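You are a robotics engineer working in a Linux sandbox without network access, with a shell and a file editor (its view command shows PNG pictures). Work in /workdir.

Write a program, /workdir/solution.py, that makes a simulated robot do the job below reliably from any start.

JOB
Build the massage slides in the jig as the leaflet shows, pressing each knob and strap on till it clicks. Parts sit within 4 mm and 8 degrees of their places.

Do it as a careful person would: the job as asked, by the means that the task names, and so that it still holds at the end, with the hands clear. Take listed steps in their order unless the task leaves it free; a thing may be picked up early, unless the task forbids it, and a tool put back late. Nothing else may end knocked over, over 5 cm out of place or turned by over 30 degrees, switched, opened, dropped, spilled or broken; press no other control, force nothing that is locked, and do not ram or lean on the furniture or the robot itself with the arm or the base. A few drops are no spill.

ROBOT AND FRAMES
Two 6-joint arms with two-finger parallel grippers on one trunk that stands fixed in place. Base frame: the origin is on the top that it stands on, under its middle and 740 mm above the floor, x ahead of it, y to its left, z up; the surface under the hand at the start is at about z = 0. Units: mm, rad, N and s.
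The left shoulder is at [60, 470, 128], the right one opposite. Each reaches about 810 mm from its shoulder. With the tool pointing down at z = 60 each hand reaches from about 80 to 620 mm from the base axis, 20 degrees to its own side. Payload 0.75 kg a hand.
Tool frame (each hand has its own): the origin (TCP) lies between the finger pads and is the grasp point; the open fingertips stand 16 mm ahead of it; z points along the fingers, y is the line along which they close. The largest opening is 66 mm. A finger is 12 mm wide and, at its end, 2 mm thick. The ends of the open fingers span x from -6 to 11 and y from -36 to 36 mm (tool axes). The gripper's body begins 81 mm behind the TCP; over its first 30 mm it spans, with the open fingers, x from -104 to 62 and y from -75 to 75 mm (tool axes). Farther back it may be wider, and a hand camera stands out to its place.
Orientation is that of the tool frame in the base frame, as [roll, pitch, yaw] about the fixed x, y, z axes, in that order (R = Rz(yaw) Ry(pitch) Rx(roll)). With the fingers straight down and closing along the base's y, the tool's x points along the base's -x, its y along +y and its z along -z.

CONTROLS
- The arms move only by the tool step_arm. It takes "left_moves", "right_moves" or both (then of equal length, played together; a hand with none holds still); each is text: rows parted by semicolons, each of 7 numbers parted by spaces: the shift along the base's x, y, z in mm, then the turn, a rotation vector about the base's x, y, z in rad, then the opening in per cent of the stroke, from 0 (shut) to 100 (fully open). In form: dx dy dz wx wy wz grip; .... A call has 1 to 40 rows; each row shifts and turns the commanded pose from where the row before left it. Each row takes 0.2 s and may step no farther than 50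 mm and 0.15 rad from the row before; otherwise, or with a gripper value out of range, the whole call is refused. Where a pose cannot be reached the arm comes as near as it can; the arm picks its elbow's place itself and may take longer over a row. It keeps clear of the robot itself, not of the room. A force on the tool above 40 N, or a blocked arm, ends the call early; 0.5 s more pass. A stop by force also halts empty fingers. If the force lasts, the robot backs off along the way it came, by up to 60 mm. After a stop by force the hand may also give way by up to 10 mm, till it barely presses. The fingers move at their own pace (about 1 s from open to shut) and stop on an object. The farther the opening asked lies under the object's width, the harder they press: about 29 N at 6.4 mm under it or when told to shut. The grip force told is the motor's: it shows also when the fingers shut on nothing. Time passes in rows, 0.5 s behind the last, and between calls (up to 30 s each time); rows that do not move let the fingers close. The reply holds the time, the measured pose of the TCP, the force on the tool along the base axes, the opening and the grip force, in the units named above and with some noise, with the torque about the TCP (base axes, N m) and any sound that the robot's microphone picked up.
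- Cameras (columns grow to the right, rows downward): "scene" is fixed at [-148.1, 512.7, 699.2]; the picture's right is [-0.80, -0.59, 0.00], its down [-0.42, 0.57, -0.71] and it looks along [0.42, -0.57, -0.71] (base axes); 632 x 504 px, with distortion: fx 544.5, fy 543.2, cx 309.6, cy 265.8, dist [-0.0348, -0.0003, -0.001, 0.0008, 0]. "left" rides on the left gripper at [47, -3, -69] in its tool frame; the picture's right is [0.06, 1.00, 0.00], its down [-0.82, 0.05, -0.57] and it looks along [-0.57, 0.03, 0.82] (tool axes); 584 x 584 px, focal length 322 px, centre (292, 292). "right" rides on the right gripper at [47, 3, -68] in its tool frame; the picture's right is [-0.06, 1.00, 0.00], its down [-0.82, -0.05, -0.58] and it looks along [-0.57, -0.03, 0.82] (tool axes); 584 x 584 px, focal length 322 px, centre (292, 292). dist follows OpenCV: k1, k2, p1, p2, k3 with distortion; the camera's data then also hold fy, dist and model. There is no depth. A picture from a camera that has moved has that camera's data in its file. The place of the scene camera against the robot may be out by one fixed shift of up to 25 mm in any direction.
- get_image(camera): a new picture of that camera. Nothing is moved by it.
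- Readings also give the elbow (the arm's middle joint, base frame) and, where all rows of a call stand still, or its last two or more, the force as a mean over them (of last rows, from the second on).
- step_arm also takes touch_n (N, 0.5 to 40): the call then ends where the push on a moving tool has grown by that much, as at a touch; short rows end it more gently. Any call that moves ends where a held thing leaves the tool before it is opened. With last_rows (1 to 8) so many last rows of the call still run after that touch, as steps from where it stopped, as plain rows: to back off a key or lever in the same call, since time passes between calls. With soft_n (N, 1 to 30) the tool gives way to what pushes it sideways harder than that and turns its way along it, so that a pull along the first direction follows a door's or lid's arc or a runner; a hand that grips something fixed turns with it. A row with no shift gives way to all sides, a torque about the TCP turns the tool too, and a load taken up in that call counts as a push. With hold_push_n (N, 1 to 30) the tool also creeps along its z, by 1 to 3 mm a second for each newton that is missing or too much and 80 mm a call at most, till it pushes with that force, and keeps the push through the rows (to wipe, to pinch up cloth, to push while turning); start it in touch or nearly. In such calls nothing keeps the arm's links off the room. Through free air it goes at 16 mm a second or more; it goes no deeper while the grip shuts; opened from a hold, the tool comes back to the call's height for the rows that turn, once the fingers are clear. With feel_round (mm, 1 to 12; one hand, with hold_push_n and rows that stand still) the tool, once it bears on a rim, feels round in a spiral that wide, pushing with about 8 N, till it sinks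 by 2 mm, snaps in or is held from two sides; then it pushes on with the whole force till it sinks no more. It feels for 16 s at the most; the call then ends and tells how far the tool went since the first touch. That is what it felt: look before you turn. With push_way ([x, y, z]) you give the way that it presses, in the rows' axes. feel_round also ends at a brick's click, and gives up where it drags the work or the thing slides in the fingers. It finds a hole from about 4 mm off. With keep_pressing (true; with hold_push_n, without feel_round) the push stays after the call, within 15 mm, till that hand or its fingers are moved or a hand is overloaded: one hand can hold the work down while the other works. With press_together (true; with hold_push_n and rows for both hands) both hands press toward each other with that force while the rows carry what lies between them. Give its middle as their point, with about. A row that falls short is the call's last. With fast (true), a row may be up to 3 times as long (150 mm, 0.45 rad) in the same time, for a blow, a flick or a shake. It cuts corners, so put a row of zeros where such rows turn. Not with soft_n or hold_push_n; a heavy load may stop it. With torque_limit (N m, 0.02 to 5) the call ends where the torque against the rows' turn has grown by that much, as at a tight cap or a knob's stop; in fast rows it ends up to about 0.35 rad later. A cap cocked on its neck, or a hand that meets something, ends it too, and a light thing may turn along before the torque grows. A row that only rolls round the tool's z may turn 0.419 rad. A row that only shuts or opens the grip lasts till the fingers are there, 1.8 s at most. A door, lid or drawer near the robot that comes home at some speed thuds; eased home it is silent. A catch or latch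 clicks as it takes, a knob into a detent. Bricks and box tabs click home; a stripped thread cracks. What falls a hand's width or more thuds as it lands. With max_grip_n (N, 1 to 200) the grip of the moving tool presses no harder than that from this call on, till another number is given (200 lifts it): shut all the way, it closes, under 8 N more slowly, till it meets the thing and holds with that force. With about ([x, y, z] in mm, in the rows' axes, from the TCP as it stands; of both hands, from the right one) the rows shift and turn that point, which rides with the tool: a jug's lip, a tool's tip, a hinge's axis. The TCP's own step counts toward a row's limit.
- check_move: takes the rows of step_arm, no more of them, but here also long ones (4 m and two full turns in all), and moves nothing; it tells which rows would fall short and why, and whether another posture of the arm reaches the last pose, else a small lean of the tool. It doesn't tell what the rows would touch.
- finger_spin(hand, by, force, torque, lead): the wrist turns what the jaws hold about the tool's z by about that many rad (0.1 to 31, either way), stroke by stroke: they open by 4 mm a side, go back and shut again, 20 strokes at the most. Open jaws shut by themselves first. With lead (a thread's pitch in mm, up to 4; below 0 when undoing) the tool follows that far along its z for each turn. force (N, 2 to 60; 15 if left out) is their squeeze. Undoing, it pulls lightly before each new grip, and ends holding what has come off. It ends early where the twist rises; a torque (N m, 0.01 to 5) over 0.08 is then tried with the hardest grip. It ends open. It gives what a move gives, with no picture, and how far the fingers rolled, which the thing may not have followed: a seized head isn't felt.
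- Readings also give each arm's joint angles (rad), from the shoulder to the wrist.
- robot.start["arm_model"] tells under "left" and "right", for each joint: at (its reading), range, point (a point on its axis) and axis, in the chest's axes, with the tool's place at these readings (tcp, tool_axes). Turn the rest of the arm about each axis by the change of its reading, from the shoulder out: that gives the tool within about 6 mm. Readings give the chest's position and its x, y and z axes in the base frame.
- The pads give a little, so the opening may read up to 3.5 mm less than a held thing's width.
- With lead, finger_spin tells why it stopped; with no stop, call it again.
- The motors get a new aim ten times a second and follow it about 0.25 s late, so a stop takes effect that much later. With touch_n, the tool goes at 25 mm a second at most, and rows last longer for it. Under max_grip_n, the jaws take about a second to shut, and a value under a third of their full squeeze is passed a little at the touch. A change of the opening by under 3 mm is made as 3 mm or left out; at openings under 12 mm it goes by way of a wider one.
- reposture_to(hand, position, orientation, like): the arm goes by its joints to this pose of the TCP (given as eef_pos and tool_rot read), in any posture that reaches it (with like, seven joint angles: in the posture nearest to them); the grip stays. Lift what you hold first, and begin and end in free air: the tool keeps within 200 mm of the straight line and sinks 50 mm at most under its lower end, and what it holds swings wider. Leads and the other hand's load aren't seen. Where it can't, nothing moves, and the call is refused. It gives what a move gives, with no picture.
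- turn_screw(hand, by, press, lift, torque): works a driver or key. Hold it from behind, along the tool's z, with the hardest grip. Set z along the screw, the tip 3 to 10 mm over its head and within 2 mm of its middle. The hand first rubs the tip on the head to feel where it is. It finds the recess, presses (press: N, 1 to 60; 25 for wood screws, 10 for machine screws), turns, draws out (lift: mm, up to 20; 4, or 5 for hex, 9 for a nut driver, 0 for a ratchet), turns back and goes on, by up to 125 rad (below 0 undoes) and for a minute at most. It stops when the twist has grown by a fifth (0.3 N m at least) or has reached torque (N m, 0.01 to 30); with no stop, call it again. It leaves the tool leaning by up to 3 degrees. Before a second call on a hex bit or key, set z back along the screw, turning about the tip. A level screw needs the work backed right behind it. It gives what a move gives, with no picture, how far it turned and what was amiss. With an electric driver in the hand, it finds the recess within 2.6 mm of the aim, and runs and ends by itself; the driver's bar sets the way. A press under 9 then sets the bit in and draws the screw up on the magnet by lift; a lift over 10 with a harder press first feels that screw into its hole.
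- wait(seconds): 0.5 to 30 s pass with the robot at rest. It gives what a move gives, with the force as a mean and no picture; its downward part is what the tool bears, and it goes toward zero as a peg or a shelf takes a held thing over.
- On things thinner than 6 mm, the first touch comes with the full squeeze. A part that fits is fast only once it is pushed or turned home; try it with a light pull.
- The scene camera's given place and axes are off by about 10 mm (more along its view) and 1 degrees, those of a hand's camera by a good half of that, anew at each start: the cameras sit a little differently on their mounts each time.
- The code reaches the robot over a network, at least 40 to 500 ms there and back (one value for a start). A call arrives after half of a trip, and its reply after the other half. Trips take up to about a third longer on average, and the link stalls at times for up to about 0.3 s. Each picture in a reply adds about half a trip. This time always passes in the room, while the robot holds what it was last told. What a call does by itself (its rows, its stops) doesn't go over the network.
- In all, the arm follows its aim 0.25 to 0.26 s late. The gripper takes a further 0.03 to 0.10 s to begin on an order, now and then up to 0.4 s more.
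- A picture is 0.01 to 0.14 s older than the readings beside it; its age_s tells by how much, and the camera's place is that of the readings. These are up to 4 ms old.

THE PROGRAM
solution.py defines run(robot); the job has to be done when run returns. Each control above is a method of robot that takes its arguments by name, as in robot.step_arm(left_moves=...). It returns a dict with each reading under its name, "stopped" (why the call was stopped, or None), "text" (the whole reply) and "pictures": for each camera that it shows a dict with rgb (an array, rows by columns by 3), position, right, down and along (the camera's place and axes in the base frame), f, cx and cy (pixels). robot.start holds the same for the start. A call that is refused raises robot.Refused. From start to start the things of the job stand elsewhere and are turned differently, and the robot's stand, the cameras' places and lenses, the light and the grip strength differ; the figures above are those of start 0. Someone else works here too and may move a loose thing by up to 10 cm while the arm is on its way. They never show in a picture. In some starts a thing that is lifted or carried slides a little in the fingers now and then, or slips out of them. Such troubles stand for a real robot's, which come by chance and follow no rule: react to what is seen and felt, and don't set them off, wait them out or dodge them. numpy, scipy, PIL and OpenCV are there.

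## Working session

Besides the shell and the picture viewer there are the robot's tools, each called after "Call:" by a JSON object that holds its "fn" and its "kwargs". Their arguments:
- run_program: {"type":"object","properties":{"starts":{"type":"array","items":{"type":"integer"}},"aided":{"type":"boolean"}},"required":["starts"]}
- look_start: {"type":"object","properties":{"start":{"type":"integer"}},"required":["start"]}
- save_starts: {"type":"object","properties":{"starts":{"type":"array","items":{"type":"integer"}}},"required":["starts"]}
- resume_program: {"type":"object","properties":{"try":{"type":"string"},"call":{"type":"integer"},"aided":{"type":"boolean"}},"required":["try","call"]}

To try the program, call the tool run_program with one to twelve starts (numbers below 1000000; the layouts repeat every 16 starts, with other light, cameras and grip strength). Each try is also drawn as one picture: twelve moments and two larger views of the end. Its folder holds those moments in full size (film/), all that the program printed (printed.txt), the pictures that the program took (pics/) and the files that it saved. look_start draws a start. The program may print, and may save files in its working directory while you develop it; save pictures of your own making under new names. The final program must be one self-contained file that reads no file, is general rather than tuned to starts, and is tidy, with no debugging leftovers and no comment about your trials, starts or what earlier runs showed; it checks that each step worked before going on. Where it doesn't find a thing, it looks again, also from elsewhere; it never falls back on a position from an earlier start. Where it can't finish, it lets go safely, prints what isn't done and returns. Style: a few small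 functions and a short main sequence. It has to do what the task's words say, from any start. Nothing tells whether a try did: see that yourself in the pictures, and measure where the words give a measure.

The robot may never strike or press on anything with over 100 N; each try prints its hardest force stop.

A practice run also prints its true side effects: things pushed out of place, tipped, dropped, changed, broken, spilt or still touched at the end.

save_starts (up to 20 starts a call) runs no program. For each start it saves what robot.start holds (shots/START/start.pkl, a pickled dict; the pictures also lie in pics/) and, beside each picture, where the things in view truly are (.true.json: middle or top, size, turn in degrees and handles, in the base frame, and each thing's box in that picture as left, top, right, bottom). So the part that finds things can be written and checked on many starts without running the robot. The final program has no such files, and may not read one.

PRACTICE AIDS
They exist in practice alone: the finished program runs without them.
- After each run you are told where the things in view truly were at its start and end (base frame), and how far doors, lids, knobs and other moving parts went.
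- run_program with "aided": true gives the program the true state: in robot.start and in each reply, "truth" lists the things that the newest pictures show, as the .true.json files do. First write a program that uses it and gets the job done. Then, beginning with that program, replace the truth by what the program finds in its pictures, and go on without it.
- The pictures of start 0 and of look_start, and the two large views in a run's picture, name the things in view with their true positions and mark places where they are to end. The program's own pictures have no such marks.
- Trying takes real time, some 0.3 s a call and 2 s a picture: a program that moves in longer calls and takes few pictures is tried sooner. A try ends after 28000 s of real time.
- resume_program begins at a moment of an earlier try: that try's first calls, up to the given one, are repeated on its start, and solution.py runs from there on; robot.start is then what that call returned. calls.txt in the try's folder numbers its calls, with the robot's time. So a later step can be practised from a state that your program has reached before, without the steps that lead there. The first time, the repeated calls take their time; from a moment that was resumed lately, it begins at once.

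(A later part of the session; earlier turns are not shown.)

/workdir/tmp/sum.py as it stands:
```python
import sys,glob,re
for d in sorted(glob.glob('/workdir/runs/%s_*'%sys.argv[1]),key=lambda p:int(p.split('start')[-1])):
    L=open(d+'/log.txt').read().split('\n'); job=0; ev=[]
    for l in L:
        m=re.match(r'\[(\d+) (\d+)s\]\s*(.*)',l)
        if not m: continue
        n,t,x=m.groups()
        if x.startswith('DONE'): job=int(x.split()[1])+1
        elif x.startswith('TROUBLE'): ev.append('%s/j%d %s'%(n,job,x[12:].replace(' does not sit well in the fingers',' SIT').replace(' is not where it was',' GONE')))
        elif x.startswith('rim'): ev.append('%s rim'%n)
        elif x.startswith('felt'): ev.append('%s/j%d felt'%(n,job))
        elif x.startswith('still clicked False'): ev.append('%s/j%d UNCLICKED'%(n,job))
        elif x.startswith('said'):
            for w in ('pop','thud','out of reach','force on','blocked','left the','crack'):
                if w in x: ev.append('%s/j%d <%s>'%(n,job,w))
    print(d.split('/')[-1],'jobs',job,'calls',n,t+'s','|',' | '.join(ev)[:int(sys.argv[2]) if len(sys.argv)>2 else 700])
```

Call:
{"fn": "run_program", "kwargs": {"starts": [96,97,98,99,100,101,102,103,104,105,108,110], "aided": true}}

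```text
start 96: the program ran to its end; ended at 1786 s after 811 calls; force stops 0; side effects: none; picture: runs/028_start96/film.png
truly, at the start (base frame, mm): left-foot massage sole middle [277.0, 312.0, 15.0], turned 94.0 degrees; right-foot massage sole middle [358.0, -502.0, 15.0], turned 77.0 degrees; large red knob middle [299.0, 129.0, 12.0], turned -99.0 degrees; ribbed green knob middle [347.0, 121.0, 11.0], turned -99.0 degrees; small white knob middle [307.0, 176.0, 11.0], turned -99.0 degrees; ribbed green knob middle [260.0, 184.0, 11.0], turned -99.0 degrees; large red knob middle [205.0, 144.0, 12.0], turned -99.0 degrees; ribbed green knob middle [252.0, 137.0, 11.0], turned -99.0 degrees; large red knob middle [354.0, 168.0, 12.0], turned -99.0 degrees; small white knob middle [212.0, 192.0, 11.0], turned -99.0 degrees; sandal strap middle [606.0, 232.0, 26.0], turned 15.0 degrees; large red knob middle [313.0, -344.0, 12.0], turned -103.0 degrees; ribbed green knob middle [231.0, -275.0, 11.0], turned -103.0 degrees; small white knob middle [220.0, -321.0, 11.0], turned -103.0 degrees; ribbed green knob middle [277.0, -286.0, 11.0], turned -103.0 degrees; large red knob middle [266.0, -333.0, 12.0], turned -103.0 degrees
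truly, at the end (base frame, mm): left-foot massage sole middle [320.0, -43.0, 24.0], turned -90.0 degrees; right-foot massage sole middle [319.0, -156.0, 24.0], turned -90.0 degrees; large red knob middle [363.0, -60.0, 39.0], turned -147.0 degrees; ribbed green knob middle [363.0, -26.0, 39.0], turned -144.0 degrees; ribbed green knob middle [329.0, -39.0, 39.0], turned -101.0 degrees; large red knob middle [226.0, -43.0, 39.0], turned -101.0 degrees; ribbed green knob middle [262.0, -43.0, 39.0], turned -85.0 degrees; small white knob middle [296.0, -47.0, 38.0], turned 127.0 degrees; sandal strap middle [361.0, -43.0, 53.0], turned 90.0 degrees; ribbed green knob middle [261.0, -156.0, 39.0], turned -117.0 degrees; small white knob middle [295.0, -152.0, 38.0], turned -104.0 degrees; ribbed green knob middle [328.0, -160.0, 39.0], turned -105.0 degrees; large red knob middle [225.0, -156.0, 39.0], turned -74.0 degrees; ribbed green knob middle [362.0, -173.0, 39.0], turned -89.0 degrees; sandal strap middle [360.0, -156.0, 53.0], turned -90.0 degrees; orange left-foot toddler slide middle [300.0, -875.0, 24.0], turned 93.0 degrees
Trying again: the red knob is not where it was.
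all done

start 97: the program ran to its end; ended at 1759 s after 745 calls; force stops 0; side effects: none; picture: runs/028_start97/film.png
truly, at the start (base frame, mm): left-foot massage sole middle [266.0, 386.0, 15.0], turned -58.0 degrees; right-foot massage sole middle [249.0, -486.0, 15.0], turned 162.0 degrees; large red knob middle [245.0, 142.0, 12.0], turned -77.0 degrees; ribbed green knob middle [292.0, 153.0, 11.0], turned -77.0 degrees; small white knob middle [235.0, 189.0, 11.0], turned -77.0 degrees; ribbed green knob middle [188.0, 179.0, 11.0], turned -77.0 degrees; large red knob middle [152.0, 121.0, 12.0], turned -77.0 degrees; ribbed green knob middle [199.0, 132.0, 11.0], turned -77.0 degrees; large red knob middle [282.0, 200.0, 12.0], turned -77.0 degrees; small white knob middle [141.0, 168.0, 11.0], turned -77.0 degrees; sandal strap middle [567.0, 186.0, 26.0], turned 121.0 degrees; large red knob middle [312.0, -289.0, 12.0], turned -95.0 degrees; ribbed green knob middle [220.0, -232.0, 11.0], turned -95.0 degrees; small white knob middle [216.0, -280.0, 11.0], turned -95.0 degrees; ribbed green knob middle [268.0, -236.0, 11.0], turned -95.0 degrees; large red knob middle [264.0, -284.0, 12.0], turned -95.0 degrees
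truly, at the end (base frame, mm): left-foot massage sole middle [319.0, 7.0, 24.0], turned -90.0 degrees; right-foot massage sole middle [321.0, -107.0, 24.0], turned -90.0 degrees; ribbed green knob middle [261.0, 6.0, 39.0], turned -61.0 degrees; large red knob middle [225.0, 6.0, 39.0], turned -77.0 degrees; ribbed green knob middle [328.0, 11.0, 39.0], turned -59.0 degrees; large red knob middle [403.0, -9.0, 39.0], turned -60.0 degrees; small white knob middle [295.0, 3.0, 38.0], turned -42.0 degrees; sandal strap middle [360.0, 7.0, 53.0], turned 90.0 degrees; ribbed green knob middle [263.0, -107.0, 39.0], turned -112.0 degrees; small white knob middle [297.0, -103.0, 38.0], turned -95.0 degrees; ribbed green knob middle [330.0, -111.0, 39.0], turned -82.0 degrees; large red knob middle [227.0, -107.0, 39.0], turned -78.0 degrees; large red knob middle [405.0, -91.0, 39.0], turned -81.0 degrees; small white knob middle [401.0, -125.0, 38.0], turned -80.0 degrees; sandal strap middle [362.0, -107.0, 53.0], turned 90.0 degrees; heart charm middle [265.0, 615.0, 15.0], turned -110.0 degrees
Trying again: the left sole does not lie flat in its pocket.
all done

start 98: the program ran to its end; ended at 1536 s after 741 calls; force stops 0; side effects: none; picture: runs/028_start98/film.png
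truly, at the start (base frame, mm): left-foot massage sole middle [125.0, 228.0, 15.0], turned -100.0 degrees; right-foot massage sole middle [333.0, -581.0, 15.0], turned -84.0 degrees; large red knob middle [326.0, 44.0, 12.0], turned -92.0 degrees; ribbed green knob middle [374.0, 43.0, 11.0], turned -92.0 degrees; small white knob middle [327.0, 92.0, 11.0], turned -92.0 degrees; ribbed green knob middle [279.0, 94.0, 11.0], turned -92.0 degrees; large red knob middle [230.0, 47.0, 12.0], turned -92.0 degrees; ribbed green knob middle [278.0, 46.0, 11.0], turned -92.0 degrees; large red knob middle [375.0, 91.0, 12.0], turned -92.0 degrees; small white knob middle [231.0, 95.0, 11.0], turned -92.0 degrees; sandal strap middle [447.0, 292.0, 26.0], turned -124.0 degrees; large red knob middle [301.0, -387.0, 12.0], turned -86.0 degrees; ribbed green knob middle [202.0, -346.0, 11.0], turned -86.0 degrees; small white knob middle [205.0, -394.0, 11.0], turned -86.0 degrees; ribbed green knob middle [250.0, -343.0, 11.0], turned -86.0 degrees; large red knob middle [253.0, -391.0, 12.0], turned -86.0 degrees
truly, at the end (base frame, mm): left-foot massage sole middle [319.0, -95.0, 24.0], turned -90.0 degrees; right-foot massage sole middle [318.0, -206.0, 24.0], turned -90.0 degrees; ribbed green knob middle [328.0, -91.0, 39.0], turned -122.0 degrees; large red knob middle [225.0, -95.0, 39.0], turned -104.0 degrees; ribbed green knob middle [261.0, -95.0, 39.0], turned -106.0 degrees; large red knob middle [403.0, -111.0, 39.0], turned -150.0 degrees; small white knob middle [295.0, -99.0, 38.0], turned -134.0 degrees; sandal strap middle [360.0, -95.0, 53.0], turned -90.0 degrees; ribbed green knob middle [260.0, -206.0, 39.0], turned -85.0 degrees; small white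 knob middle [294.0, -202.0, 38.0], turned 50.0 degrees; ribbed green knob middle [327.0, -210.0, 39.0], turned -70.0 degrees; large red knob middle [224.0, -206.0, 39.0], turned -43.0 degrees; sandal strap middle [359.0, -206.0, 53.0], turned 90.0 degrees; heart charm middle [264.0, 515.0, 15.0], turned -110.0 degrees; star charm middle [316.0, 515.0, 15.0], turned -65.0 degrees; flower charm middle [215.0, 515.0, 15.0], turned -165.0 degrees
all done

start 99: the program ran to its end; ended at 1932 s after 860 calls; force stops 0; side effects: none; picture: runs/028_start99/film.png
truly, at the start (base frame, mm): left-foot massage sole middle [203.0, 292.0, 15.0], turned -95.0 degrees; right-foot massage sole middle [431.0, -547.0, 15.0], turned 68.0 degrees; large red knob middle [206.0, 79.0, 12.0], turned -78.0 degrees; ribbed green knob middle [253.0, 89.0, 11.0], turned -78.0 degrees; small white knob middle [197.0, 126.0, 11.0], turned -78.0 degrees; ribbed green knob middle [150.0, 116.0, 11.0], turned -78.0 degrees; large red knob middle [112.0, 60.0, 12.0], turned -78.0 degrees; ribbed green knob middle [159.0, 69.0, 11.0], turned -78.0 degrees; large red knob middle [244.0, 136.0, 12.0], turned -78.0 degrees; small white knob middle [103.0, 107.0, 11.0], turned -78.0 degrees; sandal strap middle [553.0, 210.0, 26.0], turned 172.0 degrees; large red knob middle [292.0, -357.0, 12.0], turned -69.0 degrees; ribbed green knob middle [185.0, -347.0, 11.0], turned -69.0 degrees; small white knob middle [202.0, -392.0, 11.0], turned -69.0 degrees; ribbed green knob middle [230.0, -330.0, 11.0], turned -69.0 degrees; large red knob middle [247.0, -375.0, 12.0], turned -69.0 degrees
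truly, at the end (base frame, mm): left-foot massage sole middle [320.0, -43.0, 24.0], turned -90.0 degrees; right-foot massage sole middle [319.0, -156.0, 24.0], turned -90.0 degrees; ribbed green knob middle [262.0, -43.0, 39.0], turned -49.0 degrees; large red knob middle [226.0, -43.0, 39.0], turned 60.0 degrees; ribbed green knob middle [329.0, -39.0, 39.0], turned -132.0 degrees; large red knob middle [404.0, -59.0, 39.0], turned -92.0 degrees; small white knob middle [296.0, -47.0, 38.0], turned 41.0 degrees; sandal strap middle [361.0, -43.0, 53.0], turned 90.0 degrees; ribbed green knob middle [261.0, -156.0, 39.0], turned -67.0 degrees; small white knob middle [399.0, -174.0, 38.0], turned -57.0 degrees; ribbed green knob middle [328.0, -160.0, 39.0], turned -84.0 degrees; large red knob middle [225.0, -156.0, 39.0], turned -39.0 degrees; large red knob middle [403.0, -140.0, 39.0], turned -52.0 degrees; small white knob middle [295.0, -152.0, 38.0], turned -40.0 degrees; sandal strap middle [360.0, -156.0, 53.0], turned 90.0 degrees; heart charm middle [264.0, 565.0, 15.0], turned -110.0 degrees
Trying again: the left arm was stopped.
Trying again: the left arm was stopped.
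Trying again: the green knob is not where it was.
Trying again: the white knob has been moved.
all done

start 100: the program ran to its end; ended at 1744 s after 784 calls; force stops 0; side effects: none; picture: runs/028_start100/film.png
truly, at the start (base frame, mm): left-foot massage sole middle [264.0, 293.0, 15.0], turned -111.0 degrees; right-foot massage sole middle [402.0, -578.0, 15.0], turned -35.0 degrees; large red knob middle [262.0, 77.0, 12.0], turned -97.0 degrees; ribbed green knob middle [310.0, 71.0, 11.0], turned -97.0 degrees; small white knob middle [268.0, 125.0, 11.0], turned -97.0 degrees; ribbed green knob middle [220.0, 130.0, 11.0], turned -97.0 degrees; large red knob middle [167.0, 88.0, 12.0], turned -97.0 degrees; ribbed green knob middle [214.0, 83.0, 11.0], turned -97.0 degrees; large red knob middle [315.0, 119.0, 12.0], turned -97.0 degrees; small white knob middle [172.0, 136.0, 11.0], turned -97.0 degrees; sandal strap middle [480.0, 116.0, 26.0], turned 69.0 degrees; large red knob middle [280.0, -358.0, 12.0], turned -98.0 degrees; ribbed green knob middle [191.0, -297.0, 11.0], turned -98.0 degrees; small white knob middle [185.0, -345.0, 11.0], turned -98.0 degrees; ribbed green knob middle [239.0, -304.0, 11.0], turned -98.0 degrees; large red knob middle [232.0, -351.0, 12.0], turned -98.0 degrees
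truly, at the end (base frame, mm): left-foot massage sole middle [318.0, -44.0, 24.0], turned -90.0 degrees; right-foot massage sole middle [319.0, -157.0, 24.0], turned -90.0 degrees; large red knob middle [361.0, -61.0, 39.0], turned 25.0 degrees; ribbed green knob middle [361.0, -27.0, 39.0], turned -97.0 degrees; small white knob middle [398.0, -26.0, 38.0], turned -82.0 degrees; ribbed green knob middle [327.0, -40.0, 39.0], turned 129.0 degrees; large red knob middle [224.0, -44.0, 39.0], turned -95.0 degrees; ribbed green knob middle [260.0, -44.0, 39.0], turned -122.0 degrees; large red knob middle [402.0, -60.0, 39.0], turned 116.0 degrees; small white knob middle [294.0, -48.0, 38.0], turned 130.0 degrees; sandal strap middle [359.0, -44.0, 53.0], turned 90.0 degrees; ribbed green knob middle [261.0, -157.0, 39.0], turned -112.0 degrees; small white knob middle [295.0, -153.0, 38.0], turned -98.0 degrees; ribbed green knob middle [328.0, -161.0, 39.0], turned -101.0 degrees; large red knob middle [225.0, -156.0, 39.0], turned -67.0 degrees; large red knob middle [403.0, -142.0, 39.0], turned -83.0 degrees
Trying again: the green knob is not where it was.
all done

start 101: the program ran to its end; ended at 1301 s after 686 calls; force stops 0; side effects: none; picture: runs/028_start101/film.png
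truly, at the start (base frame, mm): left-foot massage sole middle [296.0, 90.0, 15.0], turned -70.0 degrees; right-foot massage sole middle [217.0, -741.0, 15.0], turned 35.0 degrees; large red knob middle [266.0, -117.0, 12.0], turned -84.0 degrees; ribbed green knob middle [314.0, -112.0, 11.0], turned -84.0 degrees; small white knob middle [261.0, -69.0, 11.0], turned -84.0 degrees; ribbed green knob middle [213.0, -75.0, 11.0], turned -84.0 degrees; large red knob middle [171.0, -128.0, 12.0], turned -84.0 degrees; ribbed green knob middle [218.0, -122.0, 11.0], turned -84.0 degrees; large red knob middle [309.0, -64.0, 12.0], turned -84.0 degrees; small white knob middle [165.0, -80.0, 11.0], turned -84.0 degrees; sandal strap middle [546.0, 51.0, 26.0], turned 91.0 degrees; large red knob middle [348.0, -527.0, 12.0], turned -92.0 degrees; ribbed green knob middle [253.0, -477.0, 11.0], turned -92.0 degrees; small white knob middle [252.0, -525.0, 11.0], turned -92.0 degrees; ribbed green knob middle [301.0, -478.0, 11.0], turned -92.0 degrees; large red knob middle [300.0, -526.0, 12.0], turned -92.0 degrees
truly, at the end (base frame, mm): left-foot massage sole middle [319.0, -245.0, 24.0], turned -90.0 degrees; right-foot massage sole middle [319.0, -356.0, 24.0], turned -90.0 degrees; large red knob middle [362.0, -262.0, 39.0], turned -115.0 degrees; ribbed green knob middle [261.0, -245.0, 39.0], turned -111.0 degrees; large red knob middle [225.0, -245.0, 39.0], turned -99.0 degrees; ribbed green knob middle [328.0, -241.0, 39.0], turned -113.0 degrees; small white knob middle [295.0, -249.0, 38.0], turned -113.0 degrees; sandal strap middle [360.0, -245.0, 53.0], turned -90.0 degrees; ribbed green knob middle [261.0, -356.0, 39.0], turned -60.0 degrees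; small white knob middle [295.0, -352.0, 38.0], turned -44.0 degrees; ribbed green knob middle [328.0, -360.0, 39.0], turned -60.0 degrees; large red knob middle [225.0, -357.0, 39.0], turned -47.0 degrees; large red knob middle [403.0, -340.0, 39.0], turned -63.0 degrees; small white knob middle [399.0, -374.0, 38.0], turned -46.0 degrees; sandal strap middle [360.0, -356.0, 53.0], turned -90.0 degrees; right knob tray middle [324.0, -503.0, 4.0], turned -92.0 degrees
all done

start 102: the program ran to its end; ended at 1600 s after 767 calls; force stops 0; side effects: none; picture: runs/028_start102/film.png
truly, at the start (base frame, mm): left-foot massage sole middle [386.0, 217.0, 15.0], turned -34.0 degrees; right-foot massage sole middle [245.0, -644.0, 15.0], turned 79.0 degrees; large red knob middle [299.0, -21.0, 12.0], turned -88.0 degrees; ribbed green knob middle [347.0, -18.0, 11.0], turned -88.0 degrees; small white knob middle [297.0, 27.0, 11.0], turned -88.0 degrees; ribbed green knob middle [249.0, 25.0, 11.0], turned -88.0 degrees; large red knob middle [203.0, -25.0, 12.0], turned -88.0 degrees; ribbed green knob middle [251.0, -23.0, 11.0], turned -88.0 degrees; large red knob middle [345.0, 30.0, 12.0], turned -88.0 degrees; small white knob middle [201.0, 23.0, 11.0], turned -88.0 degrees; sandal strap middle [571.0, 166.0, 26.0], turned 156.0 degrees; large red knob middle [343.0, -422.0, 12.0], turned -83.0 degrees; ribbed green knob middle [242.0, -386.0, 11.0], turned -83.0 degrees; small white knob middle [247.0, -434.0, 11.0], turned -83.0 degrees; ribbed green knob middle [289.0, -380.0, 11.0], turned -83.0 degrees; large red knob middle [295.0, -428.0, 12.0], turned -83.0 degrees
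truly, at the end (base frame, mm): left-foot massage sole middle [320.0, -145.0, 24.0], turned -90.0 degrees; right-foot massage sole middle [321.0, -256.0, 24.0], turned -90.0 degrees; large red knob middle [363.0, -162.0, 39.0], turned -103.0 degrees; ribbed green knob middle [329.0, -141.0, 39.0], turned -118.0 degrees; large red knob middle [226.0, -145.0, 39.0], turned -103.0 degrees; ribbed green knob middle [262.0, -145.0, 39.0], turned -103.0 degrees; small white knob middle [296.0, -149.0, 38.0], turned -118.0 degrees; sandal strap middle [361.0, -145.0, 53.0], turned 90.0 degrees; ribbed green knob middle [263.0, -256.0, 39.0], turned -53.0 degrees; small white knob middle [297.0, -252.0, 38.0], turned -53.0 degrees; ribbed green knob middle [330.0, -260.0, 39.0], turned -69.0 degrees; large red knob middle [227.0, -256.0, 39.0], turned -52.0 degrees; ribbed green knob middle [364.0, -273.0, 39.0], turned -54.0 degrees; small white knob middle [401.0, -274.0, 38.0], turned -39.0 degrees; sandal strap middle [362.0, -256.0, 53.0], turned 90.0 degrees; right knob tray middle [315.0, -401.0, 4.0], turned -83.0 degrees
Trying again: the left sole is not where it was.
all done

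start 103: the program ran to its end; ended at 1679 s after 777 calls; force stops 0; side effects: none; picture: runs/028_start103/film.png
truly, at the start (base frame, mm): left-foot massage sole middle [263.0, 324.0, 15.0], turned -98.0 degrees; right-foot massage sole middle [331.0, -553.0, 15.0], turned 9.0 degrees; large red knob middle [371.0, 120.0, 12.0], turned -99.0 degrees; ribbed green knob middle [418.0, 112.0, 11.0], turned -99.0 degrees; small white knob middle [379.0, 167.0, 11.0], turned -99.0 degrees; ribbed green knob middle [331.0, 175.0, 11.0], turned -99.0 degrees; large red knob middle [276.0, 135.0, 12.0], turned -99.0 degrees; ribbed green knob middle [323.0, 128.0, 11.0], turned -99.0 degrees; large red knob middle [426.0, 159.0, 12.0], turned -99.0 degrees; small white knob middle [284.0, 183.0, 11.0], turned -99.0 degrees; sandal strap middle [548.0, 177.0, 26.0], turned -1.0 degrees; large red knob middle [297.0, -332.0, 12.0], turned -92.0 degrees; ribbed green knob middle [203.0, -281.0, 11.0], turned -92.0 degrees; small white knob middle [201.0, -329.0, 11.0], turned -92.0 degrees; ribbed green knob middle [251.0, -283.0, 11.0], turned -92.0 degrees; large red knob middle [249.0, -331.0, 12.0], turned -92.0 degrees
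truly, at the end (base frame, mm): left-foot massage sole middle [320.0, -43.0, 24.0], turned -90.0 degrees; right-foot massage sole middle [319.0, -155.0, 24.0], turned -90.0 degrees; large red knob middle [363.0, -60.0, 39.0], turned -111.0 degrees; ribbed green knob middle [363.0, -26.0, 39.0], turned -160.0 degrees; small white knob middle [400.0, -25.0, 38.0], turned -100.0 degrees; ribbed green knob middle [329.0, -39.0, 39.0], turned 157.0 degrees; large red knob middle [226.0, -43.0, 39.0], turned -112.0 degrees; ribbed green knob middle [262.0, -43.0, 39.0], turned -85.0 degrees; large red knob middle [404.0, -59.0, 39.0], turned -172.0 degrees; small white knob middle [296.0, -47.0, 38.0], turned -85.0 degrees; sandal strap middle [361.0, -43.0, 53.0], turned -90.0 degrees; large red knob middle [362.0, -138.0, 39.0], turned -77.0 degrees; ribbed green knob middle [261.0, -155.0, 39.0], turned -106.0 degrees; small white knob middle [295.0, -151.0, 38.0], turned -94.0 degrees; ribbed green knob middle [328.0, -159.0, 39.0], turned -93.0 degrees; large red knob middle [225.0, -155.0, 39.0], turned -77.0 degrees
Trying again: the left sole is not where it was.
all done

start 104: the program ran to its end; ended at 1649 s after 761 calls; force stops 0; side effects: none; picture: runs/028_start104/film.png
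truly, at the start (base frame, mm): left-foot massage sole middle [514.0, 287.0, 15.0], turned 89.0 degrees; right-foot massage sole middle [364.0, -564.0, 15.0], turned -15.0 degrees; large red knob middle [260.0, 78.0, 12.0], turned -99.0 degrees; ribbed green knob middle [308.0, 70.0, 11.0], turned -99.0 degrees; small white knob middle [268.0, 125.0, 11.0], turned -99.0 degrees; ribbed green knob middle [221.0, 133.0, 11.0], turned -99.0 degrees; large red knob middle [166.0, 94.0, 12.0], turned -99.0 degrees; ribbed green knob middle [213.0, 86.0, 11.0], turned -99.0 degrees; large red knob middle [316.0, 118.0, 12.0], turned -99.0 degrees; small white knob middle [173.0, 141.0, 11.0], turned -99.0 degrees; sandal strap middle [431.0, 94.0, 26.0], turned 118.0 degrees; large red knob middle [312.0, -328.0, 12.0], turned -88.0 degrees; ribbed green knob middle [214.0, -284.0, 11.0], turned -88.0 degrees; small white knob middle [216.0, -332.0, 11.0], turned -88.0 degrees; ribbed green knob middle [262.0, -282.0, 11.0], turned -88.0 degrees; large red knob middle [264.0, -330.0, 12.0], turned -88.0 degrees
truly, at the end (base frame, mm): left-foot massage sole middle [319.0, -44.0, 24.0], turned -90.0 degrees; right-foot massage sole middle [320.0, -157.0, 24.0], turned -90.0 degrees; small white knob middle [399.0, -25.0, 38.0], turned -96.0 degrees; ribbed green knob middle [328.0, -40.0, 39.0], turned -96.0 degrees; large red knob middle [225.0, -45.0, 39.0], turned -97.0 degrees; ribbed green knob middle [261.0, -44.0, 39.0], turned -63.0 degrees; large red knob middle [403.0, -59.0, 39.0], turned -136.0 degrees; small white knob middle [295.0, -48.0, 38.0], turned -65.0 degrees; sandal strap middle [360.0, -44.0, 53.0], turned 90.0 degrees; ribbed green knob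 middle [262.0, -157.0, 39.0], turned -103.0 degrees; small white knob middle [296.0, -153.0, 38.0], turned -87.0 degrees; ribbed green knob middle [329.0, -161.0, 39.0], turned -86.0 degrees; large red knob middle [226.0, -157.0, 39.0], turned -70.0 degrees; large red knob middle [404.0, -142.0, 39.0], turned -73.0 degrees; small white knob middle [399.0, -176.0, 38.0], turned -70.0 degrees; sandal strap middle [361.0, -158.0, 53.0], turned -90.0 degrees
all done

start 105: the program ran to its end; ended at 1441 s after 677 calls; force stops 0; side effects: none; picture: runs/028_start105/film.png
truly, at the start (base frame, mm): left-foot massage sole middle [350.0, 450.0, 15.0], turned 58.0 degrees; right-foot massage sole middle [272.0, -390.0, 15.0], turned 63.0 degrees; large red knob middle [246.0, 175.0, 12.0], turned -94.0 degrees; ribbed green knob middle [294.0, 171.0, 11.0], turned -94.0 degrees; small white knob middle [250.0, 223.0, 11.0], turned -94.0 degrees; ribbed green knob middle [202.0, 226.0, 11.0], turned -94.0 degrees; large red knob middle [150.0, 182.0, 12.0], turned -94.0 degrees; ribbed green knob middle [198.0, 178.0, 11.0], turned -94.0 degrees; large red knob middle [298.0, 219.0, 12.0], turned -94.0 degrees; small white knob middle [154.0, 230.0, 11.0], turned -94.0 degrees; sandal strap middle [482.0, 266.0, 26.0], turned 173.0 degrees; large red knob middle [354.0, -226.0, 12.0], turned -93.0 degrees; ribbed green knob middle [261.0, -173.0, 11.0], turned -93.0 degrees; small white knob middle [258.0, -221.0, 11.0], turned -93.0 degrees; ribbed green knob middle [308.0, -176.0, 11.0], turned -93.0 degrees; large red knob middle [306.0, -224.0, 12.0], turned -93.0 degrees
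truly, at the end (base frame, mm): left-foot massage sole middle [319.0, 55.0, 24.0], turned -90.0 degrees; right-foot massage sole middle [320.0, -57.0, 24.0], turned -90.0 degrees; small white knob middle [399.0, 73.0, 38.0], turned -93.0 degrees; ribbed green knob middle [261.0, 55.0, 39.0], turned 41.0 degrees; large red knob middle [225.0, 55.0, 39.0], turned -77.0 degrees; ribbed green knob middle [328.0, 59.0, 39.0], turned -129.0 degrees; large red knob middle [403.0, 39.0, 39.0], turned -97.0 degrees; small white knob middle [295.0, 51.0, 38.0], turned -62.0 degrees; sandal strap middle [360.0, 55.0, 53.0], turned -90.0 degrees; ribbed green knob middle [262.0, -57.0, 39.0], turned -108.0 degrees; small white knob middle [296.0, -53.0, 38.0], turned -95.0 degrees; ribbed green knob middle [329.0, -61.0, 39.0], turned -79.0 degrees; large red knob middle [226.0, -57.0, 39.0], turned -77.0 degrees; large red knob middle [404.0, -42.0, 39.0], turned -92.0 degrees; small white knob middle [400.0, -76.0, 38.0], turned -78.0 degrees; sandal strap middle [361.0, -57.0, 53.0], turned 90.0 degrees
Trying again: the green knob is not where it was.
all done

start 108: the program ran to its end; ended at 1560 s after 773 calls; force stops 0; side effects: none; picture: runs/028_start108/film.png
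truly, at the start (base frame, mm): left-foot massage sole middle [327.0, 231.0, 15.0], turned 47.0 degrees; right-foot massage sole middle [183.0, -601.0, 15.0], turned -81.0 degrees; large red knob middle [378.0, -3.0, 12.0], turned -93.0 degrees; ribbed green knob middle [426.0, -5.0, 11.0], turned -93.0 degrees; small white knob middle [380.0, 45.0, 11.0], turned -93.0 degrees; ribbed green knob middle [332.0, 48.0, 11.0], turned -93.0 degrees; large red knob middle [282.0, 2.0, 12.0], turned -93.0 degrees; ribbed green knob middle [330.0, 0.0, 11.0], turned -93.0 degrees; large red knob middle [428.0, 43.0, 12.0], turned -93.0 degrees; small white knob middle [284.0, 50.0, 11.0], turned -93.0 degrees; sandal strap middle [558.0, 98.0, 26.0], turned -71.0 degrees; large red knob middle [320.0, -424.0, 12.0], turned -95.0 degrees; ribbed green knob middle [228.0, -368.0, 11.0], turned -95.0 degrees; small white knob middle [224.0, -416.0, 11.0], turned -95.0 degrees; ribbed green knob middle [276.0, -372.0, 11.0], turned -95.0 degrees; large red knob middle [272.0, -420.0, 12.0], turned -95.0 degrees
truly, at the end (base frame, mm): left-foot massage sole middle [320.0, -144.0, 24.0], turned -90.0 degrees; right-foot massage sole middle [321.0, -255.0, 24.0], turned -90.0 degrees; ribbed green knob middle [329.0, -140.0, 39.0], turned -107.0 degrees; large red knob middle [226.0, -144.0, 39.0], turned -94.0 degrees; ribbed green knob middle [262.0, -144.0, 39.0], turned -110.0 degrees; small white knob middle [296.0, -148.0, 38.0], turned -107.0 degrees; sandal strap middle [361.0, -144.0, 53.0], turned -90.0 degrees; large red knob middle [364.0, -239.0, 39.0], turned -80.0 degrees; ribbed green knob middle [263.0, -256.0, 39.0], turned -79.0 degrees; small white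 knob middle [297.0, -252.0, 38.0], turned 175.0 degrees; ribbed green knob middle [330.0, -260.0, 39.0], turned -93.0 degrees; large red knob middle [227.0, -256.0, 39.0], turned -65.0 degrees; small white knob middle [401.0, -274.0, 38.0], turned -51.0 degrees; sandal strap middle [362.0, -256.0, 53.0], turned -90.0 degrees; heart charm middle [264.0, 465.0, 15.0], turned -110.0 degrees; star charm middle [316.0, 465.0, 15.0], turned -65.0 degrees
all done

start 110: the program ran to its end; ended at 1729 s after 784 calls; force stops 0; side effects: none; picture: runs/028_start110/film.png
truly, at the start (base frame, mm): left-foot massage sole middle [409.0, 108.0, 15.0], turned -82.0 degrees; right-foot massage sole middle [205.0, -749.0, 15.0], turned -139.0 degrees; large red knob middle [330.0, -87.0, 12.0], turned -82.0 degrees; ribbed green knob middle [378.0, -80.0, 11.0], turned -82.0 degrees; small white knob middle [324.0, -39.0, 11.0], turned -82.0 degrees; ribbed green knob middle [276.0, -45.0, 11.0], turned -82.0 degrees; large red knob middle [235.0, -99.0, 12.0], turned -82.0 degrees; ribbed green knob middle [283.0, -93.0, 11.0], turned -82.0 degrees; large red knob middle [371.0, -33.0, 12.0], turned -82.0 degrees; small white knob middle [229.0, -51.0, 11.0], turned -82.0 degrees; sandal strap middle [561.0, -22.0, 26.0], turned 80.0 degrees; large red knob middle [319.0, -547.0, 12.0], turned -95.0 degrees; ribbed green knob middle [228.0, -490.0, 11.0], turned -95.0 degrees; small white knob middle [223.0, -538.0, 11.0], turned -95.0 degrees; ribbed green knob middle [275.0, -495.0, 11.0], turned -95.0 degrees; large red knob middle [271.0, -542.0, 12.0], turned -95.0 degrees
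truly, at the end (base frame, mm): left-foot massage sole middle [319.0, -245.0, 24.0], turned -90.0 degrees; right-foot massage sole middle [319.0, -357.0, 24.0], turned -90.0 degrees; large red knob middle [362.0, -262.0, 39.0], turned -112.0 degrees; ribbed green knob middle [261.0, -245.0, 39.0], turned -97.0 degrees; large red knob middle [225.0, -245.0, 39.0], turned -52.0 degrees; ribbed green knob middle [328.0, -241.0, 39.0], turned -113.0 degrees; small white knob middle [295.0, -249.0, 38.0], turned -82.0 degrees; sandal strap middle [360.0, -245.0, 53.0], turned 90.0 degrees; ribbed green knob middle [261.0, -357.0, 39.0], turned -65.0 degrees; small white knob middle [295.0, -353.0, 38.0], turned 70.0 degrees; ribbed green knob middle [328.0, -361.0, 39.0], turned -66.0 degrees; large red knob middle [225.0, -357.0, 39.0], turned -48.0 degrees; ribbed green knob middle [362.0, -374.0, 39.0], turned -51.0 degrees; large red knob middle [403.0, -341.0, 39.0], turned -79.0 degrees; small white knob middle [399.0, -375.0, 38.0], turned -31.0 degrees; sandal strap middle [360.0, -357.0, 53.0], turned 90.0 degrees
all done
```

```bash
cd /workdir; ls; wc -l src/*.py; cat b.sh build.sh
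```

```text
b.sh
build.sh
kin.py
pics
runs
shots
solution.py
src
src_020A
src_024
src_025
start0
tmp
   226 src/arm.py
    44 src/calib.py
     2 src/cfg.py
    68 src/dbg.py
    19 src/dev.py
    64 src/exp1.py
    23 src/exp2.py
    19 src/exp3.py
    92 src/exp4.py
    27 src/exp5.py
    18 src/exp6.py
    40 src/exp7.py
    44 src/exp8.py
   100 src/kin.py
   248 src/kinds.py
    92 src/models.py
   107 src/plan.py
   208 src/vis.py
   269 src/work.py
   314 src/world.py
  2024 total
#!/bin/bash
cd /workdir; ./build.sh kin vis models arm kinds calib plan world work dbg cfg dev
#!/bin/bash
# usage: build.sh part1 part2 ...
cd /workdir; for p in "$@"; do cat src/$p.py; done > solution.py; python3 -c "import ast;ast.parse(open('/workdir/solution.py').read())"
```

```bash
cd /workdir/tmp; python3 sum.py 028 200 | head -150
```

```text
028_start96 jobs 20 calls 809 1427s | 298/j7 red knob GONE | 582 rim
028_start97 jobs 20 calls 743 1399s | 140/j1 left sole does not lie flat in its pocket | 261 rim | 268 rim
028_start98 jobs 20 calls 739 1326s | 
028_start99 jobs 20 calls 858 1482s | 235/j5 <left the> | 235/j5 left arm was stopped | 256/j5 <left the> | 256/j5 left arm was stopped | 443/j9 green knob GONE | 666/j16 white knob has been moved
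028_start100 jobs 20 calls 782 1449s | 359/j10 green knob GONE | 549 rim | 558 rim | 567 rim | 576 rim | 666 rim | 673 rim | 760 rim | 765 rim
028_start101 jobs 20 calls 685 1138s | 
028_start102 jobs 20 calls 765 1352s | 139/j1 left sole GONE
028_start103 jobs 20 calls 775 1370s | 114/j1 left sole GONE | 172 rim
028_start104 jobs 20 calls 759 1405s | 
028_start105 jobs 20 calls 675 1241s | 380/j11 green knob GONE
028_start108 jobs 20 calls 771 1330s | 695 rim
028_start110 jobs 20 calls 783 1427s | 757 rim | 764 rim
```

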